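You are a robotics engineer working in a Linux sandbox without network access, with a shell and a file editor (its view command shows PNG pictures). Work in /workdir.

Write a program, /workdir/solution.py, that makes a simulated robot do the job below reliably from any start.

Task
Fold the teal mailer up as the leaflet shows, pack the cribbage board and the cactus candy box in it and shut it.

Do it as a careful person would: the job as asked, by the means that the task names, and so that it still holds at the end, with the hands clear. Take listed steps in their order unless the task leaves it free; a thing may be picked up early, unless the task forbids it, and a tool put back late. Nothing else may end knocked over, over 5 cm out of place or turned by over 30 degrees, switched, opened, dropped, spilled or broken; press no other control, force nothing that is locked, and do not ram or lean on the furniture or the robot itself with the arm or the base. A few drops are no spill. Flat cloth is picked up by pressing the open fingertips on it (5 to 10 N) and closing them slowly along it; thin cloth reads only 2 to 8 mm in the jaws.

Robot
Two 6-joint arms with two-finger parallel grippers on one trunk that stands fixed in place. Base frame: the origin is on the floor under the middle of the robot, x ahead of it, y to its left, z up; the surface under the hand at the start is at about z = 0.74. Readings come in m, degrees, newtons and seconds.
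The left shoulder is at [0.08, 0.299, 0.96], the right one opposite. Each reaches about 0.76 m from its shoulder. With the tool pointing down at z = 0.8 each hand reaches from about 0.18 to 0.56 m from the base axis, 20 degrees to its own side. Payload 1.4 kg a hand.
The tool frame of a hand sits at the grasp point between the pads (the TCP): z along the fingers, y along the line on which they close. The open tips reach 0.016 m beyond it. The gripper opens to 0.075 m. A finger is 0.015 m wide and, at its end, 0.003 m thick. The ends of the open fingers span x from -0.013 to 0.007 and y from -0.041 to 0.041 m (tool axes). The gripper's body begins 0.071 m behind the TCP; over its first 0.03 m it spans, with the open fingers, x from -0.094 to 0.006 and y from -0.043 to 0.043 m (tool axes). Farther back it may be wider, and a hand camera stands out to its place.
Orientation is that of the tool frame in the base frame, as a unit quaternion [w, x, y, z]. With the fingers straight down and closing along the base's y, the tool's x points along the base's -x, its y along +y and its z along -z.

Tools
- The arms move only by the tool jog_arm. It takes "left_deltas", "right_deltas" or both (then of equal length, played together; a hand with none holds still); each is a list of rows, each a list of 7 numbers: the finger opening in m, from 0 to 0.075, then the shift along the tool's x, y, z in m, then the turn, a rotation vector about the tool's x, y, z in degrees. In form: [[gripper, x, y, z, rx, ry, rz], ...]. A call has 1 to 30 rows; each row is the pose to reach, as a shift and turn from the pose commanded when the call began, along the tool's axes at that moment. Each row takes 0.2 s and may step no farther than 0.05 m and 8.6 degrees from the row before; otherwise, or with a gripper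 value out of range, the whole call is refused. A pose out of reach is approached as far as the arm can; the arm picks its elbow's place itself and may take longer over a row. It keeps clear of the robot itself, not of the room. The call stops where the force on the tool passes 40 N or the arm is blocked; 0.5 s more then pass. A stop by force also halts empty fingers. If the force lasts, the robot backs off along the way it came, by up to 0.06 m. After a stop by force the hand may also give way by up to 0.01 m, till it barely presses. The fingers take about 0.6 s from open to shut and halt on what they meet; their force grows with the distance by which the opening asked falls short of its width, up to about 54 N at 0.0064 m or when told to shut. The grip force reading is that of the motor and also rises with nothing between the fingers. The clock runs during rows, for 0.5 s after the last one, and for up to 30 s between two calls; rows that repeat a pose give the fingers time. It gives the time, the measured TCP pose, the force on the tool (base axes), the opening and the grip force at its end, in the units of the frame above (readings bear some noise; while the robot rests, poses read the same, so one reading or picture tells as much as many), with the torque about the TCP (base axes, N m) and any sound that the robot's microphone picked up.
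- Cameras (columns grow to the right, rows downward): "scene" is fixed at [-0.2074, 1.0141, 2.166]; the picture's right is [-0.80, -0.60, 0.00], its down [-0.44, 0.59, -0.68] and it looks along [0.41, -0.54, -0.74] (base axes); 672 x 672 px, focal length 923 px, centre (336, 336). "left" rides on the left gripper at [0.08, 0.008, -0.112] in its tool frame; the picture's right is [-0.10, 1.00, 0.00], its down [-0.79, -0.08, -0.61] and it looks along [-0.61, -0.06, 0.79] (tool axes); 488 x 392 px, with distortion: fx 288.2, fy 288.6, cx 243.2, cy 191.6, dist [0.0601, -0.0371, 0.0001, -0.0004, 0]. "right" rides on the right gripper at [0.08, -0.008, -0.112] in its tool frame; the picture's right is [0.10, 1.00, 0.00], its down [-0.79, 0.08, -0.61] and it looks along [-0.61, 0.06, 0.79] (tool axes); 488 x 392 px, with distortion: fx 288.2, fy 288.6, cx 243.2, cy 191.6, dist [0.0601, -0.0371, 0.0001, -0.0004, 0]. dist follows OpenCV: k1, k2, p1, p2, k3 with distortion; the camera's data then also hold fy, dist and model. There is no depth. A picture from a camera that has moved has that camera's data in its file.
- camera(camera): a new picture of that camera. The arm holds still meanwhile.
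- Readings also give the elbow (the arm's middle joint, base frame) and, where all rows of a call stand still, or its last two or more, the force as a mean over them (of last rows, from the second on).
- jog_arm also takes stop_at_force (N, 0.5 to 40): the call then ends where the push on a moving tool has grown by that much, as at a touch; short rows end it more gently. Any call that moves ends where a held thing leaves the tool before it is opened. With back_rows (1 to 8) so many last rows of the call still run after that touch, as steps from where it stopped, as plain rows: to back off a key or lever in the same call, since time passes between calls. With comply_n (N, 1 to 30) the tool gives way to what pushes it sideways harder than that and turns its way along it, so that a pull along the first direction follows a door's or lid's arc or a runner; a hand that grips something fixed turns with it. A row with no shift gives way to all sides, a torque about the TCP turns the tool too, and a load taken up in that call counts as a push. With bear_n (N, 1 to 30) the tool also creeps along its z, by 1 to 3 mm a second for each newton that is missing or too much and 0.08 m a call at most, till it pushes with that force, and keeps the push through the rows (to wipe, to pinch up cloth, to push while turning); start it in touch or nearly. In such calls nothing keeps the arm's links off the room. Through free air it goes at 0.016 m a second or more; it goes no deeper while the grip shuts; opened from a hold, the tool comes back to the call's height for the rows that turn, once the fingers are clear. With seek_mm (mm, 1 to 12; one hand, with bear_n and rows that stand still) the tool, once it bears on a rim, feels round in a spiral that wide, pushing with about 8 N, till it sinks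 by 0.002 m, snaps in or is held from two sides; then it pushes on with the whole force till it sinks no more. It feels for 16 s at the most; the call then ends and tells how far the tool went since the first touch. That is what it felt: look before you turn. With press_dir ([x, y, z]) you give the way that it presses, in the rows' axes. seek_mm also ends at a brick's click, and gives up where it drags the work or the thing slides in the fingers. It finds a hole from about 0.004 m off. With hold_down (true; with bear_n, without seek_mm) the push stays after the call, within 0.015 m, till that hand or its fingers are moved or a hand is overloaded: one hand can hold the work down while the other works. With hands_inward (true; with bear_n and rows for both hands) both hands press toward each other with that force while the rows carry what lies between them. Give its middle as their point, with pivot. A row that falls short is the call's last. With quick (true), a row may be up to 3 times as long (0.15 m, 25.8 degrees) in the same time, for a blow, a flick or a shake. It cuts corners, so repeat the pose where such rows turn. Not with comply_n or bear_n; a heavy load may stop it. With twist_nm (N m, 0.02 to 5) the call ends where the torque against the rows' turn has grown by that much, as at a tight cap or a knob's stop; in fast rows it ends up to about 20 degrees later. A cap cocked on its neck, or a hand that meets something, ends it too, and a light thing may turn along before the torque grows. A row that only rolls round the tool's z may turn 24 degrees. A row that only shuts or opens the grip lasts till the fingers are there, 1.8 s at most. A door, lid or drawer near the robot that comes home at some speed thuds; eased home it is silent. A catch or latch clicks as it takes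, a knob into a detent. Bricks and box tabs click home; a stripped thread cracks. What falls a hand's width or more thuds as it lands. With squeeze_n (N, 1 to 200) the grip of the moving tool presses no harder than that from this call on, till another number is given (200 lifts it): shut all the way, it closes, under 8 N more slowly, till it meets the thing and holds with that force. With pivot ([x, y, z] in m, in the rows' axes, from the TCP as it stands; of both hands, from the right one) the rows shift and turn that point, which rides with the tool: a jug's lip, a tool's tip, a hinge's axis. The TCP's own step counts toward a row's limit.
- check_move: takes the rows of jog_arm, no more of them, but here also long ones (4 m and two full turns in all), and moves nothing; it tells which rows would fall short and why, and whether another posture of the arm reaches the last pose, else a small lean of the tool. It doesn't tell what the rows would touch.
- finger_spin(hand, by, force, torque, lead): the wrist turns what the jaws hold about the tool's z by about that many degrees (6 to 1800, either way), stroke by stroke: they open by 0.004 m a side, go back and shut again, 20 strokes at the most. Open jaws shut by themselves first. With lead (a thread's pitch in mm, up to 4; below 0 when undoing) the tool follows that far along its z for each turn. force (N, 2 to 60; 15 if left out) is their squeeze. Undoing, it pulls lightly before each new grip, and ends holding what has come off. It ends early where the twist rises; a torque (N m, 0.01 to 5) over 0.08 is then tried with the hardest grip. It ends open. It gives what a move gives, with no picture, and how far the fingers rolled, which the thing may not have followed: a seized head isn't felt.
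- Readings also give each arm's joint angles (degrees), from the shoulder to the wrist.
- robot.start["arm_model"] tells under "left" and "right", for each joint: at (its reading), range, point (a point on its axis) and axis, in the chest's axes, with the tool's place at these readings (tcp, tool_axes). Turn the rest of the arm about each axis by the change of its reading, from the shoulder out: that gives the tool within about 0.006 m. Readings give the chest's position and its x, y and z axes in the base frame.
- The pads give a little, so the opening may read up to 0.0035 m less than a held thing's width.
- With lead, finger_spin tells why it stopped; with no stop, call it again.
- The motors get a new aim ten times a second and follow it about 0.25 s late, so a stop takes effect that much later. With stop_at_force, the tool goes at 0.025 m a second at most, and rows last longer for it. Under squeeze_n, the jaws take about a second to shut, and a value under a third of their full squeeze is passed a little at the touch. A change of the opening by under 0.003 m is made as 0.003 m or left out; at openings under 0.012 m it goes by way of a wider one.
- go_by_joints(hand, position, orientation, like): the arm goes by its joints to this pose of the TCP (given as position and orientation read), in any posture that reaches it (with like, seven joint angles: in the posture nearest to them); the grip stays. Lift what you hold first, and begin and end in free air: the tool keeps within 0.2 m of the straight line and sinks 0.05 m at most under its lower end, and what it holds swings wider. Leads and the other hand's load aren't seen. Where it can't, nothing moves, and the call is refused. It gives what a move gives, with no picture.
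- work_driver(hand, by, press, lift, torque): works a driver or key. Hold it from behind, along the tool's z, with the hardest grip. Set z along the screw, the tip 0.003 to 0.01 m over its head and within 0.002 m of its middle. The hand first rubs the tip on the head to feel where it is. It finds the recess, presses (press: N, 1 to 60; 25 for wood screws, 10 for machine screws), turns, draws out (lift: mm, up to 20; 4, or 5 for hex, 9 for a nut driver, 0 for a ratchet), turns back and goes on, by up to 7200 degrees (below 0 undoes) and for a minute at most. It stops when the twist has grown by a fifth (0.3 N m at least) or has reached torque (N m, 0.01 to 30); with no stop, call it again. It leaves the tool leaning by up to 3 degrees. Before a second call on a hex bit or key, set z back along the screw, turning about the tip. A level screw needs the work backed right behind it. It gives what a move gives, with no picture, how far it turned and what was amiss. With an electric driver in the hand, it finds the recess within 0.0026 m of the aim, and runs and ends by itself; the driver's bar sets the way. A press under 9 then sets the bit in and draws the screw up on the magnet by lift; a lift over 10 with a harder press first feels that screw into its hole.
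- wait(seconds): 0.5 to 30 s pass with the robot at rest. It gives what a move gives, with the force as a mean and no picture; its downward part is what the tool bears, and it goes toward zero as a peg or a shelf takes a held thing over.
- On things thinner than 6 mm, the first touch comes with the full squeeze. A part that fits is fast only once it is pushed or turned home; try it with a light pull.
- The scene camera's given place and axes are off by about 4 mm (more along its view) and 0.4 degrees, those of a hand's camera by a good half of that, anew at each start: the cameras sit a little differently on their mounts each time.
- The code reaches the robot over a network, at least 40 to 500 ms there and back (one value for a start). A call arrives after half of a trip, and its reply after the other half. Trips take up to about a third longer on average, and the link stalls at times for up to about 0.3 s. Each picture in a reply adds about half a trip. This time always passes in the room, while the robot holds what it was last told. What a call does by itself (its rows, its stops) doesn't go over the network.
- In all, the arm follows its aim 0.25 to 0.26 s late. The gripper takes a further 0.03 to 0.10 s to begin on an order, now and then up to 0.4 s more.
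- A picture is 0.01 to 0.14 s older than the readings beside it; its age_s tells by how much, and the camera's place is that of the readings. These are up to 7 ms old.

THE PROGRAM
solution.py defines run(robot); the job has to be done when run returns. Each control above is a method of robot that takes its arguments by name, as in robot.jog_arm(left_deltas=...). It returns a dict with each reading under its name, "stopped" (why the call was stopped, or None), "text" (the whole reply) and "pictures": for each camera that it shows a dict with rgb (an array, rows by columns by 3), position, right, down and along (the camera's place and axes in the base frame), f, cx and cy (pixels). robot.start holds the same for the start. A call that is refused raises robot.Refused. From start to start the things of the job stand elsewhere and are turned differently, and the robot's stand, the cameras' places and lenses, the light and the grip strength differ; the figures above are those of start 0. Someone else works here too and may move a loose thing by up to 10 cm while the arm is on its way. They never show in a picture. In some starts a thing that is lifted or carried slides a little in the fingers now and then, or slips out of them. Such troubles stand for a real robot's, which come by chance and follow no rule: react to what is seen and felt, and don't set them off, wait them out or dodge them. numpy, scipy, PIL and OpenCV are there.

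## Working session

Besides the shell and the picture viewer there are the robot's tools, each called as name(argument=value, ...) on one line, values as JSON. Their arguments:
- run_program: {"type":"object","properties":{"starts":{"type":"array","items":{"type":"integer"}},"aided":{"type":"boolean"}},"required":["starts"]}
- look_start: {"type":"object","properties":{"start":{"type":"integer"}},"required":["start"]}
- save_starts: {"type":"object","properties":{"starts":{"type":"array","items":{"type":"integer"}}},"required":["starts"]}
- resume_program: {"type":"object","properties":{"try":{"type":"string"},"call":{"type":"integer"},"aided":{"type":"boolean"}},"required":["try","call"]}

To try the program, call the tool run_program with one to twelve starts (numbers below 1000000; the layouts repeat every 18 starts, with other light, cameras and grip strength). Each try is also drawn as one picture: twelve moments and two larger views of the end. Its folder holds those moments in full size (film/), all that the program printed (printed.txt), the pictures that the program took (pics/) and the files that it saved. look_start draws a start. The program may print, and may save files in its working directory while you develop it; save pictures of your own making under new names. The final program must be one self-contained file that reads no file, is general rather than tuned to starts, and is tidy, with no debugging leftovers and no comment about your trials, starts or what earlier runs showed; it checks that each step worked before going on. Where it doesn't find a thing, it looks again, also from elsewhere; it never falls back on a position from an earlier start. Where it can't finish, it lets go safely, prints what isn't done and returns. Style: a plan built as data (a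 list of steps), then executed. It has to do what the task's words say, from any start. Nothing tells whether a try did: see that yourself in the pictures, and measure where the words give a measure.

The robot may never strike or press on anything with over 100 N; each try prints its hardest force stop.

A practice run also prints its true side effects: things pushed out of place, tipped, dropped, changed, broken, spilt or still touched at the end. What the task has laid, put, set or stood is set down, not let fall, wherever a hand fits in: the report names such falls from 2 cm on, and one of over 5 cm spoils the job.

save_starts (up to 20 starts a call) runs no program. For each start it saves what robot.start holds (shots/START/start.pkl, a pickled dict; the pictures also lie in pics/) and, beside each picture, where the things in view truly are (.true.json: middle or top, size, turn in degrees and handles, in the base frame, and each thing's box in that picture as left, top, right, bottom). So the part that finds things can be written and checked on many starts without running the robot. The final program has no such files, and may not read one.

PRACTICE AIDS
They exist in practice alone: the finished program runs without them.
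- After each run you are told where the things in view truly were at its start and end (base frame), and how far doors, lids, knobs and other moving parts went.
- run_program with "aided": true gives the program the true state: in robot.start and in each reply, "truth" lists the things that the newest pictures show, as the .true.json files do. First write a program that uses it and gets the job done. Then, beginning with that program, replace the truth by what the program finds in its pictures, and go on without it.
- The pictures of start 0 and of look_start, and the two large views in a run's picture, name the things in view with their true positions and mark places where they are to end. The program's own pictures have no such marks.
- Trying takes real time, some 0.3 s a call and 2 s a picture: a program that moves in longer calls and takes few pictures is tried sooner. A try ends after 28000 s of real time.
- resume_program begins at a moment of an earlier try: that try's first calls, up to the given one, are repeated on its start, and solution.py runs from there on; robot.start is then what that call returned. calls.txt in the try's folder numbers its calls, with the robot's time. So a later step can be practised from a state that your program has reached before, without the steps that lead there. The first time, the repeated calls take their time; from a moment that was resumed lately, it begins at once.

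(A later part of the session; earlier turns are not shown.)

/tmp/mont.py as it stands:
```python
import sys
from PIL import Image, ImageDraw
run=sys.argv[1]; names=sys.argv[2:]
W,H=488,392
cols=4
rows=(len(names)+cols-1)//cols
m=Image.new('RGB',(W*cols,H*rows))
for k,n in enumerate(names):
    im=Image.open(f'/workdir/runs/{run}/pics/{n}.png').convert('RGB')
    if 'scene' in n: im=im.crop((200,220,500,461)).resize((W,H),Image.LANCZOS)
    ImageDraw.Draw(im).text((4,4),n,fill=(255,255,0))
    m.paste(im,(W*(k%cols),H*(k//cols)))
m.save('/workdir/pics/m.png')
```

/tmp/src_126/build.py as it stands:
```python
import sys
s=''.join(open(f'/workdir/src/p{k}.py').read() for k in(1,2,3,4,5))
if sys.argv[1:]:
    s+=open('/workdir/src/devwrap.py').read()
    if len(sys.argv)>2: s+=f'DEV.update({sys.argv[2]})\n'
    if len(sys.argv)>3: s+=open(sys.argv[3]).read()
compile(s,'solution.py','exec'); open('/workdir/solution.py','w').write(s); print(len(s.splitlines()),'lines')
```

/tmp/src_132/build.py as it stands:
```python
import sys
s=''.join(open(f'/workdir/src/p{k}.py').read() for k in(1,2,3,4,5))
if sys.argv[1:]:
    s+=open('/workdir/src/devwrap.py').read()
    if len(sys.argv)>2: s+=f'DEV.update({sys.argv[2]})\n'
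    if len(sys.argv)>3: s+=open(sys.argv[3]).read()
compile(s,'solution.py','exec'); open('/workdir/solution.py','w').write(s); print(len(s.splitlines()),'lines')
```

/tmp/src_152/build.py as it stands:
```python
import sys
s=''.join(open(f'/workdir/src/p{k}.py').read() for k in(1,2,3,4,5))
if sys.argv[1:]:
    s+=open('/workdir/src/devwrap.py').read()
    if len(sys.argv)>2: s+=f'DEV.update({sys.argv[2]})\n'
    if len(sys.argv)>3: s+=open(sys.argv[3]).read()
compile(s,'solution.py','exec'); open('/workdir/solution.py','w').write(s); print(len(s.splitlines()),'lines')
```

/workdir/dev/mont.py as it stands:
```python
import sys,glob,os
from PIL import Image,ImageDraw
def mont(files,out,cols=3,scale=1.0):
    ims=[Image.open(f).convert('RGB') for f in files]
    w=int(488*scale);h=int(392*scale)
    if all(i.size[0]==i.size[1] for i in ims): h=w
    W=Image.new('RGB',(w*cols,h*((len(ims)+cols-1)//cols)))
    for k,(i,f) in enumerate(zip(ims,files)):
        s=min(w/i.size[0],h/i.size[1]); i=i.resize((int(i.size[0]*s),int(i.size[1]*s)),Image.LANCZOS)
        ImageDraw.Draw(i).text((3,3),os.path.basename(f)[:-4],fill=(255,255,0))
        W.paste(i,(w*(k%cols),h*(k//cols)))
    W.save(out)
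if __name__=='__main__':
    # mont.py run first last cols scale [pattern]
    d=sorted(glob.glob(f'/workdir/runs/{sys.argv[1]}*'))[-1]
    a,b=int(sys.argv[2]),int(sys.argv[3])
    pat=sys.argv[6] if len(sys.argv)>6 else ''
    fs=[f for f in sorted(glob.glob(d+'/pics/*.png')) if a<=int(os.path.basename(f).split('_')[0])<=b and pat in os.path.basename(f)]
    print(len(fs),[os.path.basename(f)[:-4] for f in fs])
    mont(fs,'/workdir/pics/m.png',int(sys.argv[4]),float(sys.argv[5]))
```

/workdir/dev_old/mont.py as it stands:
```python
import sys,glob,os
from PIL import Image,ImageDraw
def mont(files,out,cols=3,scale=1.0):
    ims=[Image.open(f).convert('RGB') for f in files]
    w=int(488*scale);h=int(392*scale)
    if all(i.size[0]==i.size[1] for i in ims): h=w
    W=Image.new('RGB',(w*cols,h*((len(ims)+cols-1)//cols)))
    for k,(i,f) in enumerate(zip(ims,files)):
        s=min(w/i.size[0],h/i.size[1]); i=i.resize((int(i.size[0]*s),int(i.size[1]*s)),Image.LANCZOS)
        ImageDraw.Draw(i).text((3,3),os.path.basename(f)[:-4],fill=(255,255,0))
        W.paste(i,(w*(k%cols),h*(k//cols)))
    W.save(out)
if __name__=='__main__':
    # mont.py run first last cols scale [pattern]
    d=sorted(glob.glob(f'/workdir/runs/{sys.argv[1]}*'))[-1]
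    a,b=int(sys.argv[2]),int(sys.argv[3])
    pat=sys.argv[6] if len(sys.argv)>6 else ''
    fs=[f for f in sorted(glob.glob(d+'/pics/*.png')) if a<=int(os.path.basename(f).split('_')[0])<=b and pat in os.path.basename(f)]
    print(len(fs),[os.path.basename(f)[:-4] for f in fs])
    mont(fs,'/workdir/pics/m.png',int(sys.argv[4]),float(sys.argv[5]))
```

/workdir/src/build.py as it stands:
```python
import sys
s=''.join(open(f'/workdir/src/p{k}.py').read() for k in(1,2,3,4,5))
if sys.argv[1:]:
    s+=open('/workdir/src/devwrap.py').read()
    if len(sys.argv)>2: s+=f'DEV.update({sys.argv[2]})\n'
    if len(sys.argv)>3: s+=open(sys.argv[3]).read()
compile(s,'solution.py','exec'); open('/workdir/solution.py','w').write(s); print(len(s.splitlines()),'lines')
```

resume_program(try="152_start228", call=357, aided=true)

```text
start 228: the program ran to its end; ended at 467 s after 110 calls; force stops 1, the hardest at 40 N; side effects: prize box front is still touched; picture: runs/155_start228/film.png
truly, at the start (base frame, m): teal mailer middle [0.39, 0.114, 0.741], turned -82.0 degrees; cribbage board middle [0.516, 0.422, 0.748], turned -146.0 degrees; teal mailer inside top [0.394, 0.115, 0.743], turned -82.0 degrees; cactus candy box middle [0.325, -0.238, 0.749], turned 148.0 degrees; teal mailer right front ear middle [0.324, -0.003, 0.741], turned to -0.0 degrees (shut 90.0, open 0.0); teal mailer right inner wall middle [0.415, -0.073, 0.741], turned to -0.0 degrees (shut 90.0, open 0.0); teal mailer right wall top middle [0.411, -0.039, 0.741], turned to -0.0 degrees (shut 90.0, open 0.0); teal mailer right outer wall middle [0.406, -0.005, 0.741], turned to -0.0 degrees (shut 90.0, open 0.0); teal mailer front wall middle [0.308, 0.103, 0.741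], turned to 0.0 degrees (shut 90.0, open 0.0); teal mailer right back ear middle [0.485, 0.018, 0.741], turned to 0.0 degrees (shut 90.0, open 0.0); teal mailer back wall middle [0.473, 0.125, 0.741], turned to -0.0 degrees (shut 90.0, open 0.0); teal mailer right lid wing middle [0.566, 0.036, 0.741], turned to 0.0 degrees (shut 90.0, open 0.0); teal mailer left inner wall middle [0.366, 0.301, 0.741], turned to -0.0 degrees (shut 90.0, open 0.0); teal mailer left front ear middle [0.295, 0.21, 0.741], turned to -0.0 degrees (shut 90.0, open 0.0); teal mailer left wall top middle [0.37, 0.268, 0.741], turned to -0.0 degrees (shut 90.0, open 0.0); teal mailer lid middle [0.553, 0.136, 0.741], turned to -0.0 degrees (shut 90.0, open 0.0)
truly, at the end (base frame, m): teal mailer middle [0.353, -0.045, 0.741], turned -98.0 degrees; cribbage board middle [0.516, 0.422, 0.748], turned -146.0 degrees; teal mailer inside top [0.357, -0.045, 0.743], turned -98.0 degrees; cactus candy box middle [0.33, -0.417, 0.749], turned 150.0 degrees; teal mailer left front ear middle [0.316, 0.069, 0.772], turned to -1.1 degrees (shut 90.0, open 0.0); teal mailer front wall middle [0.302, -0.038, 0.773], turned to 89.7 degrees (shut 90.0, open 0.0); teal mailer left outer wall middle [0.369, 0.074, 0.742], turned to 0.5 degrees (shut 90.0, open 0.0); teal mailer left wall top middle [0.374, 0.109, 0.742], turned to 0.3 degrees (shut 90.0, open 0.0); teal mailer left back ear middle [0.429, 0.053, 0.77], turned to 0.8 degrees (shut 90.0, open 0.0); teal mailer back wall middle [0.415, -0.053, 0.771], turned to 69.4 degrees (shut 90.0, open 0.0); teal mailer left inner wall middle [0.378, 0.142, 0.742], turned to -0.1 degrees (shut 90.0, open 0.0); teal mailer left lid wing middle [0.456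, 0.042, 0.847], turned to 1.2 degrees (shut 90.0, open 0.0); teal mailer lid middle [0.443, -0.057, 0.847], turned to 0.2 degrees (shut 90.0, open 0.0); teal mailer right front ear middle [0.287, -0.144, 0.772], turned to -1.2 degrees (shut 90.0, open 0.0); teal mailer right back ear middle [0.382, -0.136, 0.778], turned to 85.0 degrees (shut 90.0, open 0.0); teal mailer right outer wall middle [0.337, -0.164, 0.742], turned to 0.1 degrees (shut 90.0, open 0.0)
truly, parts that move: teal mailer right front ear turns from 90 (shut) to 0 (open) degrees: -0 at the start, -11.8 to -0 on the way, -1.2 at the end; teal mailer right inner wall turns from 90 (shut) to 0 (open) degrees: -0 at the start, -0.1 to 0.8 on the way, 0.6 at the end; teal mailer right wall top turns from 90 (shut) to 0 (open) degrees: -0 at the start, -0.1 to 5.5 on the way, 0.7 at the end; teal mailer right outer wall turns from 90 (shut) to 0 (open) degrees: -0 at the start, -0.2 to 3 on the way, 0.1 at the end; teal mailer front wall turns from 90 (shut) to 0 (open) degrees: 0 at the start, 0 to 142.1 on the way, 89.7 at the end; teal mailer right back ear turns from 90 (shut) to 0 (open) degrees: 0 at the start, -5.2 to 144.8 on the way, 85 at the end; teal mailer back wall turns from 90 (shut) to 0 (open) degrees: -0 at the start, -0.2 to 138.2 on the way, 69.4 at the end; teal mailer right lid wing turns from 90 (shut) to 0 (open) degrees: 0 at the start, 0 to 1.1 on the way, 1 at the end
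stopped
box[354 -40 -98] err[1 5 0] fr=88 ba=69 lfe=-2 rbe=85
```

```bash
cd /workdir; grep -E "^==|^#|strain|TROUBLE|CHECK |LOOK|Error" runs/155_start228/log.txt | cut -c1-150; python3 src/build.py dev "halt=4, adopt='000380.5_24633', n=942, stow=True, fixed=tuple(f'{s} {p}' for s in ('left','right') for p in ('outer','top','inner','front ear','back ear'))+('front','back'), do={(k,s) for k in ('tab seated','tab pressed') for s in (-1,1)}, angles={**{f'{s} {p}':90 for s in ('left','right') for p in ('outer','top','inner','front ear','back ear','wing')},'front':89,'back':89,'lid':2,'flap':0}" src/h_adopt.py
```

```text
  374 LOOK lrs 586/648 l[6 -3 1] r[7 0 -0] box[349 21 -90] err[2 6 -0] fr=82 ba=48 rfe=-2 rbe=2 rt=2 ri=2 rw=2
# make the back wall stay up
== make the back wall stay up | call 374 t=350 real=8 cpu=3 chk=0 | box[349 21 -90] err[2 6 -0] fr=82 ba=48 rfe=-2 rbe=2 rt=2 ri=2 rw=2
    free strain 19.54
  379 LOOK l 110/126 l[-0 -0 -1] box[349 21 -90] err[2 6 -0] fr=82(85) ba=48 rfe=-2 ri=2
    place [342 21 -85] usual (350, 20, -90) strain 0.00
  392 LOOK l 100/110 l[3 -2 0] box[344 24 -85] err[2 8 -0] fr=90 ba=46 rfe=-2
  399 LOOK l 121/154 l[-0 -1 -0] box[345 25 -85] err[3 9 0] fr=80(85) ba=46 rfe=-2 ri=2
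  404 LOOK l 121/124 l[-2 2 -1] box[344 24 -85] err[2 8 0] fr=84 ba=46 rfe=-2 ri=2
    place [380 20 -90] usual (380, 20, -90) strain 0.00
  417 LOOK l 56/66 l[-3 16 0] box[373 12 -85] err[4 8 -0] fr=83 ba=90(86) lbe=-0(-5) lo=-1(3) rfe=-2 ri=2
  428 LOOK lr 295/318 l[-1 -21 -0] r[12 26 0] box[378 15 -91] err[2 7 0] fr=83 ba=79 rfe=-3 ri=2 rw=3
# fold the right back ear in
== fold the right back ear in | call 428 t=416 real=52 cpu=7 chk=5 | box[378 15 -91] err[2 7 0] fr=83 ba=79 rfe=-3 ri=2 rw=3
    free strain 0.00
  433 LOOK l 143/165 l[0 0 1] box[378 16 -91] err[2 8 0] fr=84 ba=79 lbe=3(1) rfe=-2 ri=2 rw=2
    place [350 -40 -98] usual (350, -40, -98) strain 0.00
  446 LOOK l 100/109 l[5 -4 0] box[355 -35 -97] err[-0 9 -0] fr=90 ba=79 lbe=3(1) rfe=-2 ri=2
  451 LOOK r 248/282 r[-5 -3 1] box[355 -37 -97] err[1 7 -0] fr=90 ba=78 rfe=-2 ri=2
  465 LOOK rls 565/663 l[-1 1 1] r[-2 2 -0] box[354 -40 -98] err[1 5 0] fr=88 ba=69 lfe=-2 rbe=85
# fold the right front ear in
== fold the right front ear in | call 467 t=467 real=99 cpu=13 chk=12 | box[354 -40 -98] err[1 5 0] fr=88 ba=69 lfe=-2 rbe=85
2667 lines
```

resume_program(try="152_start229", call=942, aided=true)

```text
start 229: the program ran to its end; ended at 1266 s after 202 calls; force stops 0; side effects: none; picture: runs/156_start229/film.png
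truly, at the start (base frame, m): teal mailer middle [0.426, -0.079, 0.741], turned -61.0 degrees; cribbage board middle [0.692, 0.246, 0.748], turned -132.0 degrees; cactus candy box middle [0.417, -0.363, 0.749], turned 53.0 degrees; teal mailer right front ear middle [0.407, -0.213, 0.741], turned to -0.0 degrees (shut 90.0, open 0.0); teal mailer left inner wall middle [0.335, 0.086, 0.741], turned to -0.0 degrees (shut 90.0, open 0.0); teal mailer right inner wall middle [0.518, -0.245, 0.741], turned to -0.0 degrees (shut 90.0, open 0.0)
truly, at the end (base frame, m): teal mailer middle [0.346, 0.08, 0.741], turned -81.0 degrees; teal mailer left wall top middle [0.332, 0.164, 0.804], turned to 91.0 degrees (shut 90.0, open 0.0); teal mailer left lid wing middle [0.33, 0.155, 0.791], turned to 90.7 degrees (shut 90.0, open 0.0); teal mailer left outer wall middle [0.332, 0.167, 0.773], turned to 89.6 degrees (shut 90.0, open 0.0); teal mailer lid middle [0.347, 0.08, 0.814], turned to 77.9 degrees (shut 90.0, open 0.0); teal mailer tuck flap middle [0.298, 0.072, 0.795], turned to 100.0 degrees (shut 90.0, open 0.0); teal mailer front wall middle [0.295, 0.072, 0.773], turned to 89.9 degrees (shut 90.0, open 0.0); teal mailer back wall middle [0.396, 0.088, 0.773], turned to 91.2 degrees (shut 90.0, open 0.0); teal mailer right wall top middle [0.359, -0.004, 0.805], turned to 87.5 degrees (shut 90.0, open 0.0); teal mailer right outer wall middle [0.36, -0.008, 0.773], turned to 89.6 degrees (shut 90.0, open 0.0); mailer leaflet middle [0.669, -0.336, 0.873], turned -92.0 degrees
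truly, parts that move: teal mailer right front ear turns from 90 (shut) to 0 (open) degrees: -0 at the start, -0 to 89.5 on the way, 89.4 at the end; teal mailer left inner wall turns from 90 (shut) to 0 (open) degrees: -0 at the start, -0 to 88.3 on the way, 88.3 at the end; teal mailer right inner wall turns from 90 (shut) to 0 (open) degrees: -0 at the start, -0 to 89.9 on the way, 89.9 at the end; teal mailer tuck flap turns from 90 (shut) to 0 (open) degrees: -1.2 at the start, -1.2 to 135.7 on the way, 100 at the end; teal mailer lid turns from 90 (shut) to 0 (open) degrees: -4.7 at the start, -4.7 to 79.2 on the way, 77.9 at the end; teal mailer left lid wing turns from 90 (shut) to 0 (open) degrees: 91.3 at the start, 90.7 to 91.3 on the way, 90.7 at the end; teal mailer right lid wing turns from 90 (shut) to 0 (open) degrees: 89 at the start, 88.5 to 89 on the way, 88.9 at the end; teal mailer left wall top turns from 90 (shut) to 0 (open) degrees: 94.6 at the start, 91 to 94.6 on the way, 91 at the end
DONE
box[342 71 -81] err[-4 -9 -0] fr=89 ba=93 li=100(78) fl=82(100) lfe=83(89) lbe=84(1) lo=91 lt=90 li=90 lw=85(91) rfe=90 rbe=90 ro=90 rt=88 ri=90 rw=90
```

```bash
cd /workdir; python3 src/build.py; cut -c1-190 runs/156_start229/log.txt | grep -v "^    CHECK1" | head -150
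```

```text
2466 lines
box[375 74 -86] err[0 0 0] fr=89 ba=89 lfe=90(-1) lbe=90(1) lo=90 lt=90(94) li=90(86) lw=90 rfe=90 rbe=90(-1) ro=90 rt=90 ri=90(1) rw=90{('candy box', 'aside'), ('tab seated', -1), ('tab pre
  950 clear_hands:2408 |l[-240 -72 185] e[-1 -0 1] F[0 0 0] M[375 74 -86 0] fr=91 ba=90 lo=90 lt=94 li=86 lw=91 rfe=90 ro=90 rt=90 rw=88
  952 clear_hands:2408 |r[377 -115 190] e[0 -1 -1] F[0 1 1] 
  954 rest:1273 |l[-241 -69 192] e[-0 -0 1] F[1 1 -1] 
  956 rest:1273 |r[378 -114 189] e[0 -2 -1] F[-1 -1 -0] 
  959 LOOK lrs 374/470 l[-8 0 2] r[-5 6 -0] box[372 67 -86] err[-3 -7 -0] fr=89 ba=92 li=-2 lfe=86(-1) lbe=87(1) lo=91 lt=90(94) li=90(86) lw=89 rfe=90 rbe=90 ro=90 rt=90 ri=90 rw=89
    inspect  374/470 |  377/474 |  375/470 |  374/470
  961 look_in:1492 |l[-25 -51 180] e[-2 1 -0] F[-1 -0 -0] rbe=90 ri=89
  962 LOOK l 75/102 l[-0 -4 -0] box[375 67 -86] err[-0 -7 -0] fr=89 ba=92 lfe=86(-1) lbe=87(1) lo=91 lt=90(94) li=90(86) lw=89 rfe=90 rbe=90 ro=90 rt=90 ri=90 rw=88
  964 rest:1273 |l[-245 -70 191] e[2 -0 -0] F[-0 1 2] 
  964 ITEM candy 1v [369 98 -87] err[-2 -8 -0]
# centre the candy box
== centre the candy box | call 964 t=998 real=18 cpu=8 chk=3 | box[375 67 -86] err[-0 -7 -0] fr=89 ba=92 lfe=86(-1) lbe=87(1) lo=91 lt=90(94) li=90(86) lw=89 rfe=90 rbe=90 ro=90 rt=90 ri=90 
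  966 look_in:1492 |l[-25 -52 180] e[-3 -0 0] F[-0 0 -0] 
  967 LOOK l 73/102 l[0 -1 0] box[376 67 -87] err[1 -7 -1] fr=89 ba=92 lfe=86(-1) lbe=87(1) lo=91 lt=90(94) li=90(86) lw=89 rfe=90 rbe=90 ro=90 rt=90 ri=90 rw=88
  969 rest:1273 |l[-247 -72 193] e[1 -1 2] F[0 1 -1] 
  969 ITEM candy 1v [369 98 -86] err[-2 -8 1]
    free strain 0.00
  971 centre:1517 |l[-55 -44 107] e[-2 -1 -1] F[-1 -0 1] 
  972 LOOK l 175/211 l[1 3 1] box[373 67 -86] err[-2 -7 -0] fr=89 ba=92 fl=3 lfe=84(90) lbe=87(1) lo=90 lt=90(94) li=90(86) lw=90 rfe=90 rbe=90 ro=91 rt=90 ri=90 rw=89
  974 centre:1519 |l[-56 -8 48] e[-2 -1 -3] F[-1 -0 0] lfe=90
  976 centre:1520 |l[-57 -7 39] e[-3 -7 -2] F[-1 -3 6] 
  978 centre:1521 |l[-19 8 39] e[3 1 -1] F[-2 -1 3] 
  980 centre:1522 |l[-20 8 40] e[2 0 -1] F[-1 -0 1] 
  982 centre:1523 |l[-21 -33 110] e[1 2 1] F[1 -1 0] 
  984 rest:1273 |l[-248 -68 190] e[-0 -0 -0] F[0 0 1] 
  986 look_in:1492 |l[-22 -52 180] e[1 1 1] F[-2 -1 -1] 
  987 LOOK l 69/98 l[-2 -2 -0] box[374 65 -87] err[-1 -9 -1] fr=89 ba=92 fl=3 lfe=84(90) lbe=87(1) lo=90 lt=90(93) li=90(86) lw=90 rfe=90 rbe=90 ro=91 rt=90 ri=90 rw=89
  989 rest:1273 |l[-247 -74 191] e[1 -2 0] F[-0 2 1] 
  989 ITEM candy 1v [388 66 -88] err[-2 -9 -1]
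# bend the tuck flap
== bend the tuck flap | call 989 t=1034 real=37 cpu=11 chk=5 | box[374 65 -87] err[-1 -9 -1] fr=89 ba=92 fl=3 lfe=84(90) lbe=87(1) lo=90 lt=90(93) li=90(86) lw=90 rfe=90 rbe=90 ro=91 rt=90 r
    free strain 0.00
  991 crease_flap:2245 |l[-41 40 238] e[-1 1 -0] F[0 1 1] g54.0/0 
  992 LOOK l 75/115 l[0 0 0] box[374 65 -87] err[-1 -9 -1] fr=89 ba=92 fl=3 lfe=84(90) lbe=87(1) lo=90 lt=90(93) li=90(86) lw=90 rfe=90 rbe=90 ro=91 rt=90 ri=90 rw=89
  994 crease_flap:2247 |l[-36 46 234] e[2 -1 1] F[-1 -1 -0] g54.0/0 
  996 crease_flap:2248 |l[-31 54 197] e[-2 0 -0] F[1 -1 1] g54.0/0 
  998 crease_flap:2249 |l[-31 52 195] e[-1 -1 -2] F[0 -1 4] g2.0/57 M[381 74 -86 0] fl=9
  1000 crease_flap:2253 |l[-30 6 168] e[-0 0 -2] F[-0 1 4] g2.0/57 li=8 fl=69
  1003 crease_flap:2256 |l[-30 33 189] e[-0 1 -2] F[-1 -1 -0] g2.0/57 M[384 72 -86 0] li=2 fl=34
  1005 crease_flap:2262 |l[-30 50 203] e[0 0 -1] F[-1 -0 -1] g26.0/0 
  1007 crease_flap:2263 |l[-26 36 196] e[-0 0 -0] F[1 1 -0] g44.4/0 
  1009 crease_flap:2264 |l[-24 33 196] e[1 -1 2] F[-1 -0 0] g44.4/0 
  1011 crease_flap:2265 |l[-29 -7 141] e[-4 1 -1] F[-1 -2 5] g44.4/0 li=19 fl=107
  1014 crease_flap:2269 |l[-26 27 213] e[-0 -0 1] F[0 -1 -1] g44.4/0 li=8 fl=63
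  1017 LOOK lrs 381/472 l[-0 -8 1] r[-3 -11 0] box[381 64 -86] err[-3 -8 0] fr=89 ba=92 li=7 fl=61 lfe=84(90) lbe=86(1) lo=90 lt=90(93) li=90(86) lw=90 rfe=90 rbe=90 ro=91 rt=89 ri=90 rw=91
    inspect fl64>61 381/472 | fl40>61 381/473 | fl15>19 250/428
# shut the lid
== shut the lid | call 1017 t=1082 real=74 cpu=16 chk=6 | box[381 64 -86] err[-3 -8 0] fr=89 ba=92 li=7 fl=61 lfe=84(90) lbe=86(1) lo=90 lt=90(93) li=90(86) lw=90 rfe=90 rbe=90 ro=91 rt=89 r
    free strain 0.00
  1019 fold_flap_under:2285 |l[-11 22 215] e[-1 -1 2] F[-0 -2 -1] g70.4/0 
  1020 LOOK l 58/102 l[-0 2 -1] box[379 64 -86] err[-5 -8 -0] fr=89 ba=92 li=5 fl=63 lfe=84(90) lbe=86(1) lo=90 lt=90(93) li=90(86) lw=90 rfe=90 rbe=90 ro=91 rt=89 ri=90 rw=91
  1022 fold_flap_under:2288 |l[-10 24 181] e[-0 -1 -2] F[-0 0 1] g70.4/0 
  1024 fold_flap_under:2295 |l[-12 10 150] e[-2 1 2] F[-1 -2 4] g61.6/0 li=16 fl=104
  1026 fold_flap_under:2295 |l[-12 1 148] e[-2 2 3] F[-1 -2 5] g36.8/0 fl=112
  1028 fold_flap_under:2295 |l[-11 2 142] e[-1 -2 6] F[-0 -2 3] g28.0/1 li=12 fl=128
  1030 shut_lid:2309 |l[-11 -6 109] e[0 4 6] F[0 1 4] g28.0/4 li=49 fl=136
  1032 shut_lid:2309 |l[-12 -17 84] e[-1 0 -2] F[0 -1 4] g28.0/3 li=73
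  1034 shut_lid:2312 |l[-13 -20 85] e[-1 2 -1] F[-1 -0 1] g69.6/0 M[380 72 -85 0] fl=104
  1035 LOOK l 47/56 l[2 5 -0] box[375 66 -85] err[-5 -6 -0] fr=89 ba=92 li=70 fl=105 lfe=84(90) lbe=86(1) lo=90 lt=90 li=90(86) lw=90 rfe=90 rbe=90 ro=91 rt=89 ri=90 rw=91
  1037 shut_lid:2319 |l[-10 -16 76] e[0 2 7] F[-0 -1 9] g69.6/0 li=78 fl=100
  1039 shut_lid:2321 |l[-10 -19 74] e[-0 -1 5] F[0 -2 16] g69.6/0 
  1042 shut_lid:2323 |l[-10 -18 149] e[0 -0 0] F[-1 1 -1] g69.6/0 M[366 82 -86 0] 
  1044 shut_lid:2324 |l[-69 19 176] e[-1 0 1] F[-0 2 -1] g69.6/0 
  1047 LOOK lrs 310/388 l[7 10 -0] r[9 15 -0] box[363 73 -86] err[-3 -9 0] fr=89 ba=93 li=76 fl=104(101) lfe=84(90) lbe=85(1) lo=90 lt=90 li=90(87) lw=90 rfe=90 rbe=90 ro=91 rt=89 ri=90 rw=9
    inspect ba91>90 li90>92 fl88>83 284/406 | li62>76 fl105>104 310/388 | li10>34 fl80>80 247/484 | li40>32 fl80>108 253/475
  1049 rest:1273 |l[-271 -56 190] e[1 -1 -1] F[-0 1 0] g69.6/0 
# shut the lid
== shut the lid | call 1049 t=1130 real=114 cpu=24 chk=11 | box[363 73 -86] err[-3 -9 0] fr=89 ba=93 li=76 fl=104(101) lfe=84(90) lbe=85(1) lo=90 lt=90 li=90(87) lw=90 rfe=90 rbe=90 ro=91 rt
    free strain 0.00
  1051 fold_flap_under:2285 |l[-13 -33 88] e[-2 2 1] F[-1 -1 2] g69.6/0 
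  1052 LOOK l 78/89 l[-3 3 1] box[361 70 -85] err[-4 -9 -0] fr=89 ba=93 li=77 fl=100 lfe=84(90) lbe=85(1) lo=90 lt=90 li=90(87) lw=90 rfe=90 rbe=90 ro=90 rt=89 ri=90 rw=91
  1054 fold_flap_under:2288 |l[-10 -33 94] e[1 1 -1] F[-1 -1 0] g69.6/0 M[365 79 -85 0] 
  1056 fold_flap_under:2295 |l[-17 -39 89] e[-7 -5 -6] F[-1 -2 1] g59.6/1 
  1058 fold_flap_under:2295 |l[-15 -41 85] e[-5 0 -3] F[-1 -1 0] g36.8/0 M[374 79 -86 0] 
  1060 fold_flap_under:2295 |l[-15 -41 84] e[-5 -9 -3] F[-1 -2 1] g27.6/0 M[378 79 -86 0] 
  1062 shut_lid:2312 |l[-17 -12 86] e[-6 -8 -7] F[-1 -1 1] g69.6/0 M[383 79 -86 0] li=76
  1063 LOOK l 58/74 l[-0 -22 0] box[382 72 -85] err[-1 -7 1] fr=89 ba=93 li=74 fl=105(101) lfe=84(89) lbe=85(1) lo=90 lt=90 li=90(87) lw=90 rfe=90 rbe=90 ro=90 rt=89 ri=90 rw=91(89)
  1065 shut_lid:2319 |l[-14 -37 79] e[-4 -0 10] F[-1 -2 15] g69.6/0 li=79
  1067 shut_lid:2321 |l[-15 -38 76] e[-5 -1 7] F[0 -2 20] g69.6/0 
  1070 shut_lid:2323 |l[-11 -37 148] e[-0 -0 -1] F[-0 -0 -1] g69.6/0 M[373 83 -86 0] 
  1072 shut_lid:2324 |l[-67 18 175] e[1 -1 0] F[1 -1 -1] g69.6/0 
  1075 LOOK lrs 312/395 l[3 9 -0] r[4 19 -0] box[370 73 -86] err[-3 -10 -0] fr=89 ba=93 li=76 fl=103(100) lfe=84(89) lbe=84(1) lo=90 lt=90 li=90(87) lw=90 rfe=90 rbe=90 ro=91 rt=89 ri=90 rw=
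    inspect ba91>90 li90>92 fl88>83 299/411 | li62>76 fl105>103 312/395 | li10>34 fl80>80 226/477 | li40>76 fl80>81 293/377
  1077 rest:1273 |l[-271 -65 191] e[0 -1 0] F[-1 1 1] g69.6/0 
# shut the lid
== shut the lid | call 1077 t=1171 real=143 cpu=32 chk=15 | box[370 73 -86] err[-3 -10 -0] fr=89 ba=93 li=76 fl=103(100) lfe=84(89) lbe=84(1) lo=90 lt=90 li=90(87) lw=90 rfe=90 rbe=90 ro=91 
    free strain 0.00
  1079 fold_flap_under:2285 |l[-11 -32 88] e[-1 3 2] F[-1 -0 0] g69.6/0 
  1080 LOOK l 76/89 l[-5 1 -0] box[370 68 -85] err[-4 -10 0] fr=89 ba=93 li=77 fl=99 lfe=84(89) lbe=84(1) lo=90 lt=90 li=90(87) lw=90 rfe=90 rbe=90 ro=90 rt=89 ri=90 rw=91
  1082 fold_flap_under:2288 |l[-8 -34 94] e[2 1 -0] F[-1 -0 0] g69.6/0 M[374 78 -84 0] 
  1084 fold_flap_under:2295 |l[-18 -39 88] e[-8 -5 -6] F[-0 -1 2] g59.6/1 
  1086 fold_flap_under:2295 |l[-16 -41 84] e[-6 -0 -4] F[-1 -2 1] g36.8/0 M[384 79 -86 0] 
  1088 fold_flap_under:2295 |l[-16 -42 83] e[-6 -9 -4] F[-1 -1 2] g28.0/1 M[387 79 -86 0] 
  1090 shut_lid:2312 |l[-16 -11 86] e[-6 -8 -7] F[-1 -1 0] g69.6/0 M[395 78 -85 0] li=76
  1091 LOOK l 62/74 l[-3 -23 0] box[393 68 -85] err[-2 -10 0] fr=89 ba=93(90) li=74 fl=105(101) lfe=84(89) lbe=84(1) lo=90 lt=90 li=90 lw=90 rfe=90 rbe=90 ro=90 rt=89 ri=90 rw=91
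  1093 shut_lid:2319 |l[-16 -38 79] e[-5 -0 10] F[-0 -1 14] g69.6/0 li=79
  1095 shut_lid:2321 |l[-16 -39 77] e[-6 -1 8] F[0 -1 21] g69.6/0 
  1098 shut_lid:2323 |l[-10 -38 149] e[-0 -0 -1] F[-1 0 -1] g69.6/0 M[384 82 -85 0] 
  1100 shut_lid:2324 |l[-67 19 174] e[1 -0 -1] F[1 -1 -0] g69.6/0 
  1103 LOOK lrs 321/414 l[5 9 -1] r[7 18 0] box[382 72 -86] err[-2 -10 -1] fr=89 ba=93(91) li=76 fl=104(100) lfe=83(89) lbe=84(1) lo=90 lt=90 li=90 lw=90 rfe=90 rbe=90 ro=90 rt=89 ri=90 rw=9
    inspect ba91>90 li90>91 fl88>83 299/420 | li62>76 fl105>104 323/413 | li10>33 fl80>80 232/485 | li40>33 fl80>80 251/449
  1105 rest:1273 |l[-273 -71 191] e[1 0 0] F[0 1 1] g69.6/0 
# shut the lid
== shut the lid | call 1105 t=1213 real=174 cpu=40 chk=18 | box[382 72 -86] err[-2 -10 -1] fr=89 ba=93(91) li=76 fl=104(100) lfe=83(89) lbe=84(1) lo=90 lt=90 li=90 lw=90 rfe=90 rbe=90 ro=90 
    free strain 0.00
  1107 fold_flap_under:2285 |l[-12 -33 88] e[-1 2 2] F[-1 -2 -0] g69.6/0 
  1108 LOOK l 72/85 l[-1 2 0] box[381 72 -86] err[-3 -8 -1] fr=89 ba=93(91) li=76 fl=104(100) lfe=83(89) lbe=84(1) lo=90 lt=90 li=90 lw=90 rfe=90 rbe=90 ro=90 rt=89 ri=90 rw=90
  1110 fold_flap_under:2288 |l[-7 -30 94] e[3 2 1] F[-0 -1 -0] g69.6/0 
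  1112 fold_flap_under:2295 |l[-15 -35 90] e[-5 -1 -4] F[-1 -2 2] g60.4/0 
  1114 fold_flap_under:2295 |l[-14 -38 85] e[-4 3 -4] F[-1 -0 1] g37.2/0 
  1116 fold_flap_under:2295 |l[-14 -37 84] e[-4 -5 -3] F[-1 -2 0] g28.4/0 
  1118 shut_lid:2312 |l[-16 -13 85] e[-6 -9 -8] F[-0 -1 0] g70.4/0 M[347 80 -81 0] lt=91 rt=88
  1119 LOOK l BAD 37/101 l[0 0 0] box[381 72 -86] err[34 -8 -5] fr=89 ba=93 li=67(78) fl=105(100) lfe=83(89) lbe=84(1) lo=90 lt=90 li=90 lw=90 rfe=90 rbe=90 ro=90 rt=89 ri=90 rw=90
  1121 LOOK lrs 216/270 l[-5 2 -0] r[-8 -2 0] box[344 70 -82] err[-3 -10 -1] fr=89 ba=93 li=77 fl=106(100) lfe=83(89) lbe=84(1) lo=90 lt=90 li=90 lw=90 rfe=90 rbe=90 ro=90 rt=89 ri=90 rw=90
  TROUBLE the mailer is not where it was
#   the mailer is not where it was
  1123 clear_hands:2408 |l[-12 25 84] e[-0 -0 -1] F[-1 0 1] g70.4/0 
  1125 clear_hands:2414 |l[-11 24 84] e[-0 -1 -1] F[-1 0 1] g75.2/0 
  1127 clear_hands:2415 |l[-22 24 153] e[-0 -2 -2] F[0 1 -2] g75.2/0 
  1129 clear_hands:2408 |r[373 -110 188] e[1 -0 -1] F[0 -1 -2] 
  1131 rest:1273 |l[-275 -14 191] e[-1 0 0] F[0 1 -0] g75.2/0 
  1133 rest:1273 |r[369 -109 190] e[0 0 -1] F[0 -1 -1] 
  1136 LOOK lrs 288/363 l[0 3 -1] r[0 -0 -0] box[342 71 -81] err[-4 -9 -0] fr=89 ba=93 li=100(78) fl=82(100) lfe=83(89) lbe=84(1) lo=91 lt=90 li=90 lw=85(91) rfe=90 rbe=90 ro=90 rt=88 ri=90 
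    inspect li0>26 fl0>0 232/348 | li0>26 fl45>45 239/404 | li0>26 fl90>85 236/383 | li30>26 fl0>0 232/349 | li30>26 fl45>45 235/396 | li30>26 fl90>84 237/383 | li60>77 fl0>6 264/335 | li60>
  1138 clear_hands:2408 |l[-275 -12 191] e[-0 -1 -0] F[-0 -0 0] g75.2/0 
  1140 clear_hands:2408 |r[369 -108 190] e[-0 0 -0] F[-1 -2 -1] 
  1142 rest:1273 |l[-274 -13 190] e[0 -2 -1] F[1 0 -1] g75.2/0 
  1144 rest:1273 |r[367 -108 190] e[-1 2 0] F[1 1 -0] 
== END | call 1144 t=1266 real=219 cpu=61 chk=25 | box[342 71 -81] err[-4 -9 -0] fr=89 ba=93 li=100(78) fl=82(100) lfe=83(89) lbe=84(1) lo=91 lt=90 li=90 lw=85(91) rfe=90 rbe=90 ro=90 rt=88 
```

```bash
cd /workdir; python3 /tmp/mont.py 156_start229 $(ls runs/156_start229/pics/*left.png | xargs -n1 basename | sed 's/.png//' | sort -n | sed -n 2,6p | awk 'NR!=2')
```

```text
(no output)
```

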